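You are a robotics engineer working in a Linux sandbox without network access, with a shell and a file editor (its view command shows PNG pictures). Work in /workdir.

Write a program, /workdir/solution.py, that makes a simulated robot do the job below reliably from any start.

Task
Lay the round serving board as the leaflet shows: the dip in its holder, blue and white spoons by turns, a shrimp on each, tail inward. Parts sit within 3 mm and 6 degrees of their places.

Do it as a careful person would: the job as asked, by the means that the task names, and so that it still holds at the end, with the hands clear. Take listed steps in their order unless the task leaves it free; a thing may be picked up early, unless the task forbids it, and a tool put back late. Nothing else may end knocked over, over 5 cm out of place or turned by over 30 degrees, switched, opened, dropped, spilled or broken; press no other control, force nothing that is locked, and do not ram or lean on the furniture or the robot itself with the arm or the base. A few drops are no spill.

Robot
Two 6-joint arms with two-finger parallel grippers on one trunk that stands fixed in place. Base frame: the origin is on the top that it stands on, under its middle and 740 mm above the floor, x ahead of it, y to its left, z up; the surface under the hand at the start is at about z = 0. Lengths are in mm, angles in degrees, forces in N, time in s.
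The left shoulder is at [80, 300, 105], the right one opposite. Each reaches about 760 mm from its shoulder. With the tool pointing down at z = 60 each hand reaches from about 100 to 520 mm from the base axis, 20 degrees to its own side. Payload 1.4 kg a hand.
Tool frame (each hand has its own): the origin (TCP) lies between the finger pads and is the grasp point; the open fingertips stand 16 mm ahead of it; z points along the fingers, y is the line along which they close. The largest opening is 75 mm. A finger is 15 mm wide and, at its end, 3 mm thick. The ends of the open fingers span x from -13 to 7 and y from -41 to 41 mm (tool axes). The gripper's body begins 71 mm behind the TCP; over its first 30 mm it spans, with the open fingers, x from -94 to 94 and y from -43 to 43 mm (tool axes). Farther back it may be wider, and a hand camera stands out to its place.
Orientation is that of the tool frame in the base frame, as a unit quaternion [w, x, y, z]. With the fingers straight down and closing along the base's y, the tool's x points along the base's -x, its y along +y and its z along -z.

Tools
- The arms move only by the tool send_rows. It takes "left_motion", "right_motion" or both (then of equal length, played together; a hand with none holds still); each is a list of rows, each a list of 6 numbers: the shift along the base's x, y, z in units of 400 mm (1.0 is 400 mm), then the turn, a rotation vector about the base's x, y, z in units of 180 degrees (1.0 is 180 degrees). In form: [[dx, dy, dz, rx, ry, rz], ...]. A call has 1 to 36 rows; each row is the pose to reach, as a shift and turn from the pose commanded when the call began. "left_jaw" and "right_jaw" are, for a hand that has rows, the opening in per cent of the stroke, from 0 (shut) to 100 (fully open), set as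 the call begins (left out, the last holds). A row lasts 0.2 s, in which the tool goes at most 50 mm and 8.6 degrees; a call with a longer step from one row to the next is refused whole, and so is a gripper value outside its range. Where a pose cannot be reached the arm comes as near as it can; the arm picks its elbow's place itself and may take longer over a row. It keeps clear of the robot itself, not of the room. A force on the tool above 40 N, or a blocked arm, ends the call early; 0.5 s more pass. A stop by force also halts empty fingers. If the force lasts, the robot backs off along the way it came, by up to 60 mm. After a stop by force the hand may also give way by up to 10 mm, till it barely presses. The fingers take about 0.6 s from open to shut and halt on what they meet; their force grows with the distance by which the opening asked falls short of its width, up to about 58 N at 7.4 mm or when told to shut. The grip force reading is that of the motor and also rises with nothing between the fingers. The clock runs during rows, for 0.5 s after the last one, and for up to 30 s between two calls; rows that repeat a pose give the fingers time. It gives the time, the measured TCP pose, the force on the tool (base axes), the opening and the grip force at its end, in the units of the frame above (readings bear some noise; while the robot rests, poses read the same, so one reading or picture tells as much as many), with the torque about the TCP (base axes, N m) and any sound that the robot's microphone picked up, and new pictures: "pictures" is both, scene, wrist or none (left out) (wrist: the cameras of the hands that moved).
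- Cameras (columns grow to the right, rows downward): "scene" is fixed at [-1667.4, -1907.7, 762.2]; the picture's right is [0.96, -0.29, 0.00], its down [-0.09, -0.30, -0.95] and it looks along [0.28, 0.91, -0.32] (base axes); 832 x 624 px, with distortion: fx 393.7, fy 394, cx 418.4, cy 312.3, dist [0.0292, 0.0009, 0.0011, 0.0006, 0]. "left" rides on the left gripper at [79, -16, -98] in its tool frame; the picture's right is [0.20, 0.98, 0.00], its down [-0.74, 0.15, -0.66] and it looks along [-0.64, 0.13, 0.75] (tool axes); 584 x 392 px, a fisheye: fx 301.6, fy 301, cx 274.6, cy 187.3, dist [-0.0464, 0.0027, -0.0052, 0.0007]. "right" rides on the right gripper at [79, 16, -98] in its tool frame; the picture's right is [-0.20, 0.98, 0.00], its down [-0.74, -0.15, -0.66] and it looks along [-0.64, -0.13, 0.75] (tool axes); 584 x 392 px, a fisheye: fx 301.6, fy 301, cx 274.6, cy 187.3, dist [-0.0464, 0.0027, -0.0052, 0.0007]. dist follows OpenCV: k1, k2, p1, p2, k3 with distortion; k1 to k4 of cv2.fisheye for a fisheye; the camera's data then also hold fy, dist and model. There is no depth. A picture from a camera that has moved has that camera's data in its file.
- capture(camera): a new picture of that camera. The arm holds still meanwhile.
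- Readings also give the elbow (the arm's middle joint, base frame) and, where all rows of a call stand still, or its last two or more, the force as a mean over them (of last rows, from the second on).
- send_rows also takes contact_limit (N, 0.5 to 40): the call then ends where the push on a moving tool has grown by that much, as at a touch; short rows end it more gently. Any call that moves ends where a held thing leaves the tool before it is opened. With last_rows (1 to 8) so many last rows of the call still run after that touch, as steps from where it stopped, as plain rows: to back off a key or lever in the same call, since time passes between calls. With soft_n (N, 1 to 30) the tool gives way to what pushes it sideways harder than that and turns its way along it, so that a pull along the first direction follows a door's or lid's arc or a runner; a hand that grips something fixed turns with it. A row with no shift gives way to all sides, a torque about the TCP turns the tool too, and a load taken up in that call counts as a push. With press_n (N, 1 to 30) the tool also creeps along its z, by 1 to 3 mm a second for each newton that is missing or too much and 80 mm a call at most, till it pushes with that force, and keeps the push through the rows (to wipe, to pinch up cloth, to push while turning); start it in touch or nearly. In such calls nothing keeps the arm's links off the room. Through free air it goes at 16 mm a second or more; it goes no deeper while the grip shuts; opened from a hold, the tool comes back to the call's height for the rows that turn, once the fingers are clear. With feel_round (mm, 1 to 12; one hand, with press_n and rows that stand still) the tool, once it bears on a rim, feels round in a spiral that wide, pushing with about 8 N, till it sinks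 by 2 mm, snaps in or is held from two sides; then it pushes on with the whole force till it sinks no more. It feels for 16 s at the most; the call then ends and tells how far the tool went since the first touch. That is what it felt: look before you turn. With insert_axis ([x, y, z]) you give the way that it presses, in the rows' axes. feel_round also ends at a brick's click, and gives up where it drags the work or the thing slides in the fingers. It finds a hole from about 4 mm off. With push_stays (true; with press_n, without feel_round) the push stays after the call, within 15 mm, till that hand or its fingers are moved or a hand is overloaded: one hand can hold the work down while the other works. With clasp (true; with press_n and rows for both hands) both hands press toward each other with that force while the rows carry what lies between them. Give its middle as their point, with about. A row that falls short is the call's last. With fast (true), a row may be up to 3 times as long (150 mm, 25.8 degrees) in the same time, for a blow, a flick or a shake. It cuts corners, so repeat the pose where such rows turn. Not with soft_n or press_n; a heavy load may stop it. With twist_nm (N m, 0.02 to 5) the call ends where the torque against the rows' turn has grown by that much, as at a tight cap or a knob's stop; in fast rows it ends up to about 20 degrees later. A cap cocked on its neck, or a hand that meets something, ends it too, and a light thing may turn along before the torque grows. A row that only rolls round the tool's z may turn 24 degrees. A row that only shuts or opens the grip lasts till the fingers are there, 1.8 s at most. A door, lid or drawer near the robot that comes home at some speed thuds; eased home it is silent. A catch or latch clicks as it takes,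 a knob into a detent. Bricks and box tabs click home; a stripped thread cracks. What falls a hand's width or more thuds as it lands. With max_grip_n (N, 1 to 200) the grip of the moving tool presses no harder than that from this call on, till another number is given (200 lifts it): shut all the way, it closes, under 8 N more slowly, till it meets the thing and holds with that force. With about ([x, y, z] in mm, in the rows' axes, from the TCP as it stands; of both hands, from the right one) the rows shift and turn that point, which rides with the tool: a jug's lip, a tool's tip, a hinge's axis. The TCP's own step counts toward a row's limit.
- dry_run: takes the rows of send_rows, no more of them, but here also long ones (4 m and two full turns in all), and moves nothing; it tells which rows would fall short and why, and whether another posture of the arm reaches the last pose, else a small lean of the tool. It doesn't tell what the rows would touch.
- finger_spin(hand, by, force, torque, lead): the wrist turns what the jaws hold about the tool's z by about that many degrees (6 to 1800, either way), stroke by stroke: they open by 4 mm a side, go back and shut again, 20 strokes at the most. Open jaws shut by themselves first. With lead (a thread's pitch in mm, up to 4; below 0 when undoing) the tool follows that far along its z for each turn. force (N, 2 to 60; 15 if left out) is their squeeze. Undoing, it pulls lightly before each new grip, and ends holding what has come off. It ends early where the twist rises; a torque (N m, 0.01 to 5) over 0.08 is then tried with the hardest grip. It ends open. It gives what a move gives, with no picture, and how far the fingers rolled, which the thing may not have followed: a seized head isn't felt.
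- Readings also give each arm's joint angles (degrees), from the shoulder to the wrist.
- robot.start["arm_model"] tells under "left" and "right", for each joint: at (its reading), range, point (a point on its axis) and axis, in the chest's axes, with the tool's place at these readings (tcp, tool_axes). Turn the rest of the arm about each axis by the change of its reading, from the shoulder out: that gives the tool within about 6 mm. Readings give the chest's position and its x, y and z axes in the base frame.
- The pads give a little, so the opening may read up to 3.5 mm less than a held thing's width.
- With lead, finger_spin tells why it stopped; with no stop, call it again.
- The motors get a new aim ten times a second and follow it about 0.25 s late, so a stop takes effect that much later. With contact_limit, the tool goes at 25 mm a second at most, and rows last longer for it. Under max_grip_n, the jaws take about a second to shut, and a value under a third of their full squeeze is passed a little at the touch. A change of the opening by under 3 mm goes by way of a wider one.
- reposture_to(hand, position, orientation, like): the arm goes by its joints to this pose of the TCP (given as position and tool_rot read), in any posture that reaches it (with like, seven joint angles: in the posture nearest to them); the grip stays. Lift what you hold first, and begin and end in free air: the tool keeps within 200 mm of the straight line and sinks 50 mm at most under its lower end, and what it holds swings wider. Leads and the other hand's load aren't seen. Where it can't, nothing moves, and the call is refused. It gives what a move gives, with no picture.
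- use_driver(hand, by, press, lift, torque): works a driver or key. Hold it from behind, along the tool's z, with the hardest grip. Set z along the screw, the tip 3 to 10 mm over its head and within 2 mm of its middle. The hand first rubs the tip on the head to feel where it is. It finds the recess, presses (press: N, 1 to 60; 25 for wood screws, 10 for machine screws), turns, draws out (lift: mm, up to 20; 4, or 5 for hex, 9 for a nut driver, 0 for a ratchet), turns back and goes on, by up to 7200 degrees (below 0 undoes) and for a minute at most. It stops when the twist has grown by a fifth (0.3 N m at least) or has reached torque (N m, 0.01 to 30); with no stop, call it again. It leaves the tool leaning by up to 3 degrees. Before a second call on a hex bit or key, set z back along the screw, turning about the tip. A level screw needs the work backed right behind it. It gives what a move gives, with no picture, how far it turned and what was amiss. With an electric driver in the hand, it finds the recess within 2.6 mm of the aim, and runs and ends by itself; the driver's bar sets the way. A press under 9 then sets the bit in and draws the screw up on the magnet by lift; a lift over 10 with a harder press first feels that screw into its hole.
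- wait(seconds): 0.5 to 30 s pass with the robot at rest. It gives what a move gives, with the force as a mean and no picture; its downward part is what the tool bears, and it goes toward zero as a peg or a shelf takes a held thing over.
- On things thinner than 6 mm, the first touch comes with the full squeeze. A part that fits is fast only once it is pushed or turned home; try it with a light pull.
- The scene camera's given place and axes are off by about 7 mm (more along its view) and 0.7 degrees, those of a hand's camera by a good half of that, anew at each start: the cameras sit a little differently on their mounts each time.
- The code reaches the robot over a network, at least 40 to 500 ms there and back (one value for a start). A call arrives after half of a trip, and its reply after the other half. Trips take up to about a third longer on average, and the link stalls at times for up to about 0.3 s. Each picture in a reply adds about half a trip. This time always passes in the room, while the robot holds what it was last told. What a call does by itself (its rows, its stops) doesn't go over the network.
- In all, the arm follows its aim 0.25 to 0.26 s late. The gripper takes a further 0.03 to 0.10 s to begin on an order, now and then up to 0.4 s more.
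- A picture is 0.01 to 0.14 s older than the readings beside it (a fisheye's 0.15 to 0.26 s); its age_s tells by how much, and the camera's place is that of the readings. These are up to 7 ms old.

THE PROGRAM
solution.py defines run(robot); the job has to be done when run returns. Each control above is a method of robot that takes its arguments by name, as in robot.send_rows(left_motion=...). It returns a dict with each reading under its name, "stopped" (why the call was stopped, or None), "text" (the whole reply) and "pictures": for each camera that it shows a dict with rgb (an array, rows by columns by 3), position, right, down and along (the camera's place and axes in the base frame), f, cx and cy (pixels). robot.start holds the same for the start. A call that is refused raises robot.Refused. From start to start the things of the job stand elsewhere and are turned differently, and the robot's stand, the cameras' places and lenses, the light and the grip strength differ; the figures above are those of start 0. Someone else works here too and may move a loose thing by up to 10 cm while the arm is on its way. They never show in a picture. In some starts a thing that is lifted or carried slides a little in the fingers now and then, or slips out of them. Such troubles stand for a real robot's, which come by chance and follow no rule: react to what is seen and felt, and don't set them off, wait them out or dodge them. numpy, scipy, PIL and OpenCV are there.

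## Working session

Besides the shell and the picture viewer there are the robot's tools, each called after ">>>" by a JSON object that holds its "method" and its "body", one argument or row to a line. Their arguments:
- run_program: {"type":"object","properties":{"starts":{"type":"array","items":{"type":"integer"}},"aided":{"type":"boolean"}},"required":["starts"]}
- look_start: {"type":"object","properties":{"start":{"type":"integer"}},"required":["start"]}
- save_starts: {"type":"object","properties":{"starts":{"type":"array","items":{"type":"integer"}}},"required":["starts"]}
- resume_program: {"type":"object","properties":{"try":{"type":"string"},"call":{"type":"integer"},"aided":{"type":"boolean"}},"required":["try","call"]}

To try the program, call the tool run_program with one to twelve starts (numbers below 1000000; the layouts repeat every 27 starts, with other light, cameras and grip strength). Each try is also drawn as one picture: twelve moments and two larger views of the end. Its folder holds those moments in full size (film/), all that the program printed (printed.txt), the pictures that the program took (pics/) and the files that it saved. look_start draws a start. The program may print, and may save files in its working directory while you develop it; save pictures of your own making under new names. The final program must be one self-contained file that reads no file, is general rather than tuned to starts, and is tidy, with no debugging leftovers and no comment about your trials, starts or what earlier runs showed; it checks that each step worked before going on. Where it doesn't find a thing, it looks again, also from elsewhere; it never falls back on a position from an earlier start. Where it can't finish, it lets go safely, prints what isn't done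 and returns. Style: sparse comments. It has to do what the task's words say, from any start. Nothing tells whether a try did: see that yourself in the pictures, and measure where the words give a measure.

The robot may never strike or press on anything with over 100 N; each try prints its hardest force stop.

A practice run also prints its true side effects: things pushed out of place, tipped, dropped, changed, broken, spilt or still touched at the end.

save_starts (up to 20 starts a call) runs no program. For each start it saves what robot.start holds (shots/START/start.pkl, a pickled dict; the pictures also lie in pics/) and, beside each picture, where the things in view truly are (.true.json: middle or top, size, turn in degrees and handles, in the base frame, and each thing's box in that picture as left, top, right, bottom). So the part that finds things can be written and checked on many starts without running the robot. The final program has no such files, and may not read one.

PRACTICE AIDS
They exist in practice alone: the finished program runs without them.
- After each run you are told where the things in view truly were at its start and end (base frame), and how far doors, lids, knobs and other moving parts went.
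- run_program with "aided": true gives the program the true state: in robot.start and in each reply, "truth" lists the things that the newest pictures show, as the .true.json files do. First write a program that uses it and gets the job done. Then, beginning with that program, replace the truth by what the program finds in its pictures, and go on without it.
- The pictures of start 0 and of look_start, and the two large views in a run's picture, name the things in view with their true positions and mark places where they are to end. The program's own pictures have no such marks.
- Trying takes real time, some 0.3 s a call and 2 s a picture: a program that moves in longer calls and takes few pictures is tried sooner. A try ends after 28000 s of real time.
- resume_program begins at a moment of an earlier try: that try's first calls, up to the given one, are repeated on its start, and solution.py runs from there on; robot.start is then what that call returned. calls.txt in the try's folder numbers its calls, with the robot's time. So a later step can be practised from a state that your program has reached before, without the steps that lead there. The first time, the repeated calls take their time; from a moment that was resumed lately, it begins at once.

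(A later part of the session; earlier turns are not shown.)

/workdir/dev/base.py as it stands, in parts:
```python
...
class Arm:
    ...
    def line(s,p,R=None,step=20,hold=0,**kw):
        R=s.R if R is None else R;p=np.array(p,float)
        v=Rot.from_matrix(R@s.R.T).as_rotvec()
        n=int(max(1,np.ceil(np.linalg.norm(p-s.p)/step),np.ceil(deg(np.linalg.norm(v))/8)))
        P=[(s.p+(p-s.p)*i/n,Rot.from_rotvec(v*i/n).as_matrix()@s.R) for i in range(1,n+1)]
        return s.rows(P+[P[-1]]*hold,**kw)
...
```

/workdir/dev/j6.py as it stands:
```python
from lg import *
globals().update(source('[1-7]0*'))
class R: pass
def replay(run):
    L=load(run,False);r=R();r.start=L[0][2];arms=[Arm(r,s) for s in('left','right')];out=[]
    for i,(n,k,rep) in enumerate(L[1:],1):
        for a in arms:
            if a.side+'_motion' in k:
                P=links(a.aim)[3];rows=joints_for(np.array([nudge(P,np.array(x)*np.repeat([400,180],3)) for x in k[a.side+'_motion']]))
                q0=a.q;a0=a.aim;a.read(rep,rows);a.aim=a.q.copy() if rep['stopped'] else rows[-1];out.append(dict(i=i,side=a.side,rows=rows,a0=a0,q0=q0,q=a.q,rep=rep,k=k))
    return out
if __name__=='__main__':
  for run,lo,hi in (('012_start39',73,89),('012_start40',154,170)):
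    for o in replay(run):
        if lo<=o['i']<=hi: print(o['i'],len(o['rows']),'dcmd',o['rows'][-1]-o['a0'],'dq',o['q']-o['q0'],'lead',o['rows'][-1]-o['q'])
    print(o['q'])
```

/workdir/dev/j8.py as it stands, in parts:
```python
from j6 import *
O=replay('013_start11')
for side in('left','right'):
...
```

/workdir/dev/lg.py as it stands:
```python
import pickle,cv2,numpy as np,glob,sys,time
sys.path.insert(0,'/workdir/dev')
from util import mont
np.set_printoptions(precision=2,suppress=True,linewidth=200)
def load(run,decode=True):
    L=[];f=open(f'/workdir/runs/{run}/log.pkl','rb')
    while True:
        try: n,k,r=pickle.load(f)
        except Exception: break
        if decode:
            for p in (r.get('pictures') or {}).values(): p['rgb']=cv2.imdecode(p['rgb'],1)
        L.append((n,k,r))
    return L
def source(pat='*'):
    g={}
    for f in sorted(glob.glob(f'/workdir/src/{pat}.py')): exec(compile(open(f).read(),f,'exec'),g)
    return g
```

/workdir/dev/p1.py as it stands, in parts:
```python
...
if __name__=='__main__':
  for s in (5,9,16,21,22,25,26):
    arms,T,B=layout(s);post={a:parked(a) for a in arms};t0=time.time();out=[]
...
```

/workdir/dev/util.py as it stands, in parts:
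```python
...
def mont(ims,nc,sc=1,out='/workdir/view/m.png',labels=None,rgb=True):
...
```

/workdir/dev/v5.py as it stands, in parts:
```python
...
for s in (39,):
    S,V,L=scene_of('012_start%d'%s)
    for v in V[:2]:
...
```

```bash
cd /workdir/dev && cat > j9.py <<'EOF'
from j6 import *
import matplotlib
EOF
python -c "import matplotlib" 2>&1; cat > j9.py <<'EOF'
from j6 import *
def scat(im,x,y,xr,yr,col):
    h,w=im.shape[:2]
    cv2.line(im,(0,h//2),(w,h//2),(180,180,180));cv2.line(im,(w//2,0),(w//2,h),(180,180,180))
    for a,b in zip(x,y): cv2.circle(im,(int(w/2+a/xr*w/2),int(h/2-b/yr*h/2)),1,col,-1)
O=replay('013_start11');ims=[]
P=[o for o in O if len(o['rows'])==2 and o['i']>4]
A=np.array([o['rows'][0]-o['q0'] for o in P]);D=np.array([o['q']-o['q0'] for o in P]);I=np.array([o['i'] for o in P])
for j in range(6):
    im=np.full((300,400,3),255,np.uint8)
    for (lo,hi),c in zip(((0,174),(174,345),(345,600)),((255,0,0),(0,150,0),(0,0,255))):
        k=(I>lo)&(I<hi);scat(im,A[k,j],D[k,j],3,1.5,c)
    cv2.putText(im,'j%d pulse +-3, move +-1.5'%(j+1),(5,15),0,.5,(0,0,0));ims.append(im)
mont(ims,3,1)
EOF
python j9.py; python j6.py
```

```text
Traceback (most recent call last):
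  File "<string>", line 1, in <module>
    import matplotlib
ModuleNotFoundError: No module named 'matplotlib'
73 20 dcmd [ 91.3   72.64 -72.72  -2.65  11.53 -43.92] dq [ 91.12  71.13 -71.55  -2.46  11.52 -42.89] lead [ 0.11  0.91 -0.46  0.02  0.34 -0.53]
74 1 dcmd [-0.  0. -0.  0.  0.  0.] dq [ 0.02  0.02 -0.02  0.05  0.01 -0.01] lead [ 0.09  0.89 -0.43 -0.03  0.33 -0.52]
75 3 dcmd [-0.49  2.99 -1.77 -1.2   0.02 -0.51] dq [-0.21  3.08 -1.71 -0.7  -0.   -0.5 ] lead [-0.2   0.81 -0.5  -0.53  0.35 -0.53]
76 1 dcmd [-0.26  0.83 -0.5  -0.56  0.42 -0.59] dq [-0.16  0.49 -0.52 -1.12  0.31 -0.6 ] lead [-0.29  1.14 -0.48  0.03  0.46 -0.52]
77 1 dcmd [-0.19  0.34  0.14  0.94  0.11  0.16] dq [-0.26  0.91 -0.27  0.93  0.18 -0.  ] lead [-0.22  0.57 -0.06  0.04  0.38 -0.37]
78 1 dcmd [ 0.92 -1.73  0.75 -0.76 -0.9   0.11] dq [ 0.35 -0.01 -0.   -0.29 -0.28  0.  ] lead [ 0.35 -1.16  0.7  -0.42 -0.23 -0.26]
79 1 dcmd [-0.1  -0.58  0.3  -0.07  0.07  0.08] dq [ 0.09 -0.86  1.11 -0.54 -0.1  -0.09] lead [ 0.15 -0.87 -0.12  0.04 -0.06 -0.09]
80 1 dcmd [-0.86  1.72 -1.1   0.83  0.67  0.64] dq [-0.34 -0.02 -0.47  0.38  0.19  0.49] lead [-0.37  0.86 -0.74  0.5   0.42  0.05]
81 1 dcmd [ 0.11  0.27 -0.34  0.15  0.12 -0.78] dq [-0.03  0.03 -0.07  0.06  0.22 -0.4 ] lead [-0.23  1.11 -1.01  0.59  0.32 -0.33]
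82 6 dcmd [ 0.85 -1.41  1.14 -0.91 -0.86  0.78] dq [ 0.38  1.11 -0.77  0.53 -0.01 -0.1 ] lead [ 0.24 -1.41  0.9  -0.85 -0.53  0.55]
83 6 dcmd [-0.09 -0.82  0.5  -0.5  -0.23  0.22] dq [-0.01 -0.77  0.4  -0.63 -0.51  0.4 ] lead [ 0.17 -1.46  1.01 -0.72 -0.26  0.37]
84 6 dcmd [-0.07 -0.05  0.11  0.13  0.27 -0.18] dq [-0.2   0.01  1.01 -0.2   0.4  -0.2 ] lead [ 0.31 -1.53  0.1  -0.4  -0.38  0.4 ]
85 6 dcmd [ 0.13 -0.07 -0.9   0.32 -0.13  0.02] dq [ 0.29 -0.23 -0.73  0.28 -0.2  -0.  ] lead [ 0.15 -1.36 -0.07 -0.36 -0.31  0.43]
86 6 dcmd [ -0.42  -1.05  14.86 -11.98   0.45  -0.43] dq [ -0.14  -1.96  14.32 -11.71   0.02   0.  ] lead [-0.13 -0.45  0.47 -0.64  0.12 -0.  ]
87 1 dcmd [-0.48 -0.47  0.47 -0.67  0.37  0.  ] dq [-0.24 -0.01 -0.01 -0.31  0.19  0.1 ] lead [-0.37 -0.91  0.96 -0.99  0.31 -0.1 ]
88 1 dcmd [ 0.11 -0.46  0.49 -0.36 -0.09  0.03] dq [-0.01 -0.12  0.3  -0.18  0.1  -0.1 ] lead [-0.25 -1.25  1.15 -1.17  0.12  0.03]
89 1 dcmd [ 0.07 -0.3   0.19 -0.17 -0.65 -0.01] dq [-0.11 -0.49  1.01 -0.89 -0.   -0.  ] lead [-0.06 -1.06  0.32 -0.44 -0.53  0.02]
[-55.63  33.71 -23.9   75.49   0.19  -3.  ]
154 15 dcmd [134.47  24.74   0.21 -16.55  -0.4   71.29] dq [133.88  23.83  -0.   -15.34   0.18  71.1 ] lead [ 0.19  0.52  0.61 -0.94 -0.19  0.09]
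155 1 dcmd [ 0. -0.  0.  0.  0.  0.] dq [ 0.02 -0.01 -0.01  0.    0.01  0.  ] lead [ 0.18  0.53  0.61 -0.94 -0.2   0.09]
156 3 dcmd [ 0.55  0.9   2.48 -3.39  0.    0.72] dq [ 0.6   0.97  2.25 -3.31  0.01  0.6 ] lead [ 0.13  0.46  0.84 -1.01 -0.2   0.21]
157 1 dcmd [ 0.48  0.48  0.84 -1.04 -0.13  0.27] dq [ 0.7   0.14  1.34 -1.4  -0.01  0.7 ] lead [-0.09  0.8   0.34 -0.66 -0.32 -0.22]
158 1 dcmd [-0.96  0.34 -1.24  1.42 -0.13 -0.43] dq [-0.4   0.57 -0.19  0.63 -0.09 -0.11] lead [-0.66  0.57 -0.71  0.13 -0.36 -0.55]
159 1 dcmd [-0.33 -1.39 -0.31 -0.76 -0.13 -0.43] dq [-0.61 -0.19 -0.39 -0.1  -0.11 -0.8 ] lead [-0.37 -0.63 -0.63 -0.53 -0.38 -0.18]
160 1 dcmd [ 1.29 -0.08  1.11 -0.18  0.11  0.98] dq [ 0.75 -0.3   0.05 -0.24 -0.06  0.81] lead [ 0.16 -0.41  0.43 -0.47 -0.2  -0.  ]
161 1 dcmd [-0.96  1.22 -0.13  0.14  0.06 -0.78] dq [-0.61  0.08  0.2  -0.09  0.09 -0.7 ] lead [-0.18  0.73  0.1  -0.24 -0.24 -0.08]
162 1 dcmd [ 0.96  0.18 -0.67  0.8   0.07  0.78] dq [ 0.37  0.53 -0.16  0.61 -0.02  0.5 ] lead [ 0.4   0.38 -0.41 -0.05 -0.14  0.2 ]
163 6 dcmd [-0.   -0.18  0.8  -0.76  0.52  0.  ] dq [ 0.2  -0.3  -0.19 -0.29 -0.2   0.2 ] lead [ 0.21  0.5   0.58 -0.52  0.58  0.  ]
164 6 dcmd [-0.12 -0.05  0.18 -0.17  0.28 -0.33] dq [-0.01  0.09  0.16 -0.23  0.4  -0.4 ] lead [ 0.09  0.36  0.59 -0.46  0.46  0.07]
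165 6 dcmd [-0.11 -0.14  0.02  0.06 -0.12  0.07] dq [-0.08 -0.3   0.04  0.13 -0.19  0.1 ] lead [ 0.06  0.52  0.57 -0.54  0.53  0.05]
166 6 dcmd [-0.03  0.16 -0.02 -0.08  0.07 -0.03] dq [-0.3   0.31 -0.19 -0.1   0.1  -0.2 ] lead [ 0.32  0.36  0.74 -0.52  0.5   0.22]
167 4 dcmd [ -0.08   2.55   6.92 -10.01  -0.6    0.02] dq [  0.12   2.36   7.24 -10.02   0.02   0.2 ] lead [ 0.12  0.56  0.41 -0.51 -0.12  0.03]
168 1 dcmd [ 0.48  0.58  0.41 -0.54  0.04  0.39] dq [ 0.46  0.7   0.31 -0.29 -0.13  0.4 ] lead [ 0.14  0.44  0.52 -0.76  0.04  0.03]
169 1 dcmd [-0.96 -1.15  0.1  -0.25 -0.01 -0.78] dq [-0.36 -0.07  0.15 -0.39  0.02 -0.4 ] lead [-0.45 -0.64  0.47 -0.63  0.01 -0.35]
170 1 dcmd [-0.12 -0.09 -0.14  1.17 -0.    0.11] dq [-0.   -0.4   0.21  0.21 -0.    0.1 ] lead [-0.58 -0.33  0.12  0.33  0.01 -0.34]
[-39.1   22.51  -4.3   73.59  -0.5    1.6 ]
```

View /workdir/view/m.png

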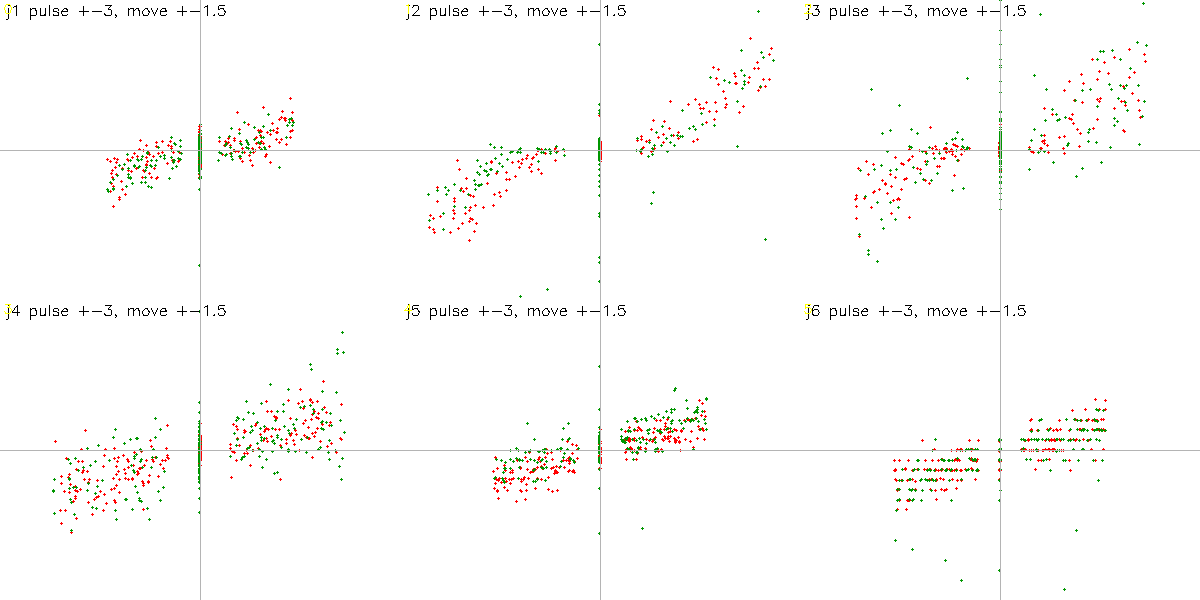

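```bash
cd /workdir/dev && sed -i 's/for s in (5,9,16,21,22,25,26):/for s in range(27):/' p1.py && time python p1.py 2>&1 | grep -v '^    '; python - <<'EOF'
import json,glob
for s in (0,4,24,25,26):
    T=json.load(open(glob.glob(f'/workdir/shots/{s}/pics/*left*.true.json')[0]))['things']
    print(s,[(t['name'].split()[-1] if 'spoon' not in t['name'] else t['name'].split()[0],*[int(x) for x in t['centre'][:2]],int(t['yaw'])) for t in T])
EOF
```

```text
0 [237. -57.] ho[0] di[0] bl[0, 0] wh[0, 0] sh[0] 4s
1 [ 262. -100.] ho[0] di[0] bl[0, 0] wh[0, 0] sh[0] 3s
2 [ 317. -366.] ho[0] di[0] bl[0, 0] wh[0, 0] sh[0] 2s
3 [288. 236.] ho[0] di[0] bl[0, 0] wh[0, 0] sh[0] 3s
4 [ 264. -376.] ho[0] di[0] bl[0, 0] wh[1, 1] sh[0] 2s
5 [306. 225.] ho[0] di[0] bl[0, 0] wh[1, 1] NOPICK[[500.0, 723.0, -37]] sh[0] 2s
6 [ 327. -269.] ho[0] di[0] bl[0, 0] wh[0, 0] sh[0] 3s
7 [ 275. -377.] ho[0] di[0] bl[0, 0] wh[2, 0] sh[0] 3s
8 [ 335. -357.] ho[0] di[0] bl[0, 0] wh[0, 0] sh[0] 3s
9 [279. -77.] ho[0] di[0] bl[1, 1] NOPICK[[69.0, 135.0, -100]] wh[0, 0] sh[0] 3s
10 [292.  20.] ho[0] di[0] bl[0, 0] wh[0, 0] sh[0] 3s
11 [ 264. -362.] ho[0] di[0] bl[0, 0] wh[0, 0] sh[0] 2s
12 [260.  34.] ho[0] di[0] bl[0, 0] wh[0, 0] sh[0] 4s
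13 [270. 128.] ho[0] di[0] bl[0, 0] wh[0, 0] sh[0] 3s
14 [ 319. -254.] ho[0] di[0] bl[0, 0] wh[0, 0] sh[0] 2s
15 [ 296. -367.] ho[0] di[0] bl[0, 0] wh[0, 0] sh[0] 2s
16 [313. 189.] ho[0] di[0] bl[0, 0] wh[1, 1] NOPICK[[435.0, 704.0, 130]] sh[0] 3s
17 [321. -66.] ho[0] di[0] bl[0, 0] wh[0, 0] sh[0] 3s
18 [266. 271.] ho[0] di[0] bl[0, 0] wh[1, 0] sh[0] 2s
19 [ 278. -343.] ho[0] di[0] bl[0, 0] wh[0, 0] sh[0] 2s
20 [300. 221.] ho[0] di[0] bl[0, 0] wh[0, 0] sh[0] 2s
21 [347. 242.] ho[0] di[0] bl[0, 0] wh[1, 1] NOPICK[[449.0, 680.0, -55]] sh[0] 3s
22 [ 315. -410.] ho[0] di[0] bl[0, 0] wh[1, 0] sh[1] NOPICK[[243.0, -871.0, 22]] 2s
23 [318. 210.] ho[0] di[0] bl[0, 0] wh[0, 0] sh[0] 2s
24 [303. 252.] ho[0] di[0] bl[0, 0] wh[0, 0] sh[1] 3s
25 [275. 249.] ho[0] di[0] bl[0, 0] wh[1, 1] NOPICK[[506.0, 627.0, 115]] sh[1] 2s
26 [327. 239.] ho[1] NOPICK[[582.0, 508.0, 107]] di[0] bl[0, 0] wh[1, 1] NOPICK[[479.0, 698.0, -40]] sh[1] 3s
0 [('board', 237, -57, -82), ('blue', 164, 173, 151), ('shrimp', 216, -312, -82), ('white', 185, 345, -95), ('shrimp', 223, -408, -91), ('blue', 293, 178, 81), ('shrimp', 324, -337, -175), ('white', 275, 347, 74), ('shrimp', 305, -608, 46), ('blue', 370, 199, 94), ('shrimp', 463, -434, 117), ('white', 474, 331, 179), ('shrimp', 339, -402, -90), ('holder', 445, 160, -90), ('cup', 436, -187, -168), ('tray', 278, -358, -87)]
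4 [('board', 264, -376, -93), ('blue', 95, -127, -34), ('shrimp', 250, -588, -92), ('white', 207, 23, 91), ('shrimp', 80, -775, 121), ('blue', 263, -123, -89), ('shrimp', 291, -659, -129), ('white', 318, 81, 72), ('shrimp', 211, -710, -32), ('blue', 356, -125, 81), ('shrimp', 338, -690, -121), ('white', 451, 67, -34), ('shrimp', 269, -798, 145), ('holder', 474, -77, 75), ('cup', 473, -642, -145), ('crank', 367, 338, -78)]
24 [('board', 303, 252, -87), ('blue', 184, 460, 14), ('shrimp', 214, -44, 49), ('white', 73, 571, -93), ('shrimp', 229, -277, -7), ('blue', 295, 491, 85), ('shrimp', 286, -46, -96), ('white', 221, 595, 84), ('shrimp', 279, -157, -63), ('blue', 396, 485, 108), ('shrimp', 343, -46, -88), ('white', 493, 661, 65), ('shrimp', 551, -57, -13), ('holder', 490, 524, -150), ('cup', 307, 56, -6), ('tray', 285, -95, -90)]
25 [('board', 275, 249, 178), ('blue', 103, 480, 109), ('shrimp', 122, -100, -125), ('white', 112, 624, 35), ('shrimp', 188, -164, -92), ('blue', 219, 493, -126), ('shrimp', 243, -66, -94), ('white', 284, 675, 101), ('shrimp', 244, -162, -85), ('blue', 329, 501, 82), ('shrimp', 442, 29, -25), ('white', 495, 650, 115), ('shrimp', 303, -160, -91), ('holder', 448, 501, -164), ('cup', 409, -86, -23), ('leaflet', 607, 196, -90)]
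26 [('board', 327, 239, -98), ('blue', 107, 481, 84), ('shrimp', 160, -1, -89), ('white', 103, 632, 5), ('shrimp', 136, -107, -62), ('blue', 282, 486, 67), ('shrimp', 221, -6, -100), ('white', 248, 649, 91), ('shrimp', 323, -274, 20), ('blue', 471, 530, 63), ('shrimp', 277, -10, -92), ('white', 499, 682, -40), ('shrimp', 471, -194, 138), ('holder', 582, 508, 107), ('cup', 375, -36, -151), ('tray', 216, -54, -94)]
real	1m11.938s
user	1m10.532s
sys	0m0.532s
```

```bash
cd /workdir/dev && cat > j10.py <<'EOF'
from j6 import *
O=[o for s in (39,40,46,53) for o in replay('012_start%d'%s) if len(o['rows'])>=3 and not o['rep']['stopped']]
def last_dir(o):
    R=np.vstack([o['q0'],o['rows']]);d=np.zeros(6)
    for r in R[::-1]:
        x=R[-1]-r;d=np.where((d==0)&(abs(x)>1.6),np.sign(x),d)
    return d
D=np.array([last_dir(o) for o in O]);Ld=np.array([o['rows'][-1]-o['q'] for o in O]);Q=np.array([o['q'] for o in O]);N=np.array([len(o['rows']) for o in O])
V=np.array([abs(o['rows'][-1]-o['rows'][-2]) for o in O])
print(len(O))
for j in range(6):
    for sg in(-1,1):
        k=D[:,j]==sg;X=np.c_[np.ones(k.sum()),np.sin(np.radians(Q[k,1])),np.minimum(V[k,j],3)-1];c=np.linalg.lstsq(X,Ld[k,j],rcond=None)[0]
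        print(j+1,sg,k.sum(),c,(Ld[k,j]-X@c).std().round(2),np.percentile(Ld[k,j],[10,50,90]))
EOF
python j10.py
```

```text
292
1 -1 102 [-0.26 -0.04  0.02] 0.2 [-0.49 -0.28 -0.01]
1 1 123 [ 0.29 -0.04  0.02] 0.19 [0.09 0.27 0.5 ]
2 -1 117 [-0.62 -0.74 -0.04] 0.24 [-1.2  -0.5  -0.19]
2 1 127 [0.48 0.48 0.03] 0.29 [0.11 0.52 0.96]
3 -1 118 [-0.65  0.07 -0.12] 0.5 [-1.11 -0.56 -0.2 ]
3 1 164 [ 0.41 -0.1   0.06] 0.33 [-0.06  0.4   0.75]
4 -1 145 [-0.39 -0.02 -0.07] 0.31 [-0.73 -0.36  0.01]
4 1 94 [ 0.45 -0.09  0.14] 0.29 [0.03 0.41 0.68]
5 -1 117 [-0.43 -0.   -0.  ] 0.16 [-0.62 -0.42 -0.26]
5 1 85 [ 0.49 -0.01  0.09] 0.17 [0.19 0.41 0.61]
6 -1 98 [-0.43 -0.1  -0.05] 0.26 [-0.71 -0.41 -0.1 ]
6 1 112 [ 0.31 -0.02  0.02] 0.23 [0.02 0.31 0.58]
```

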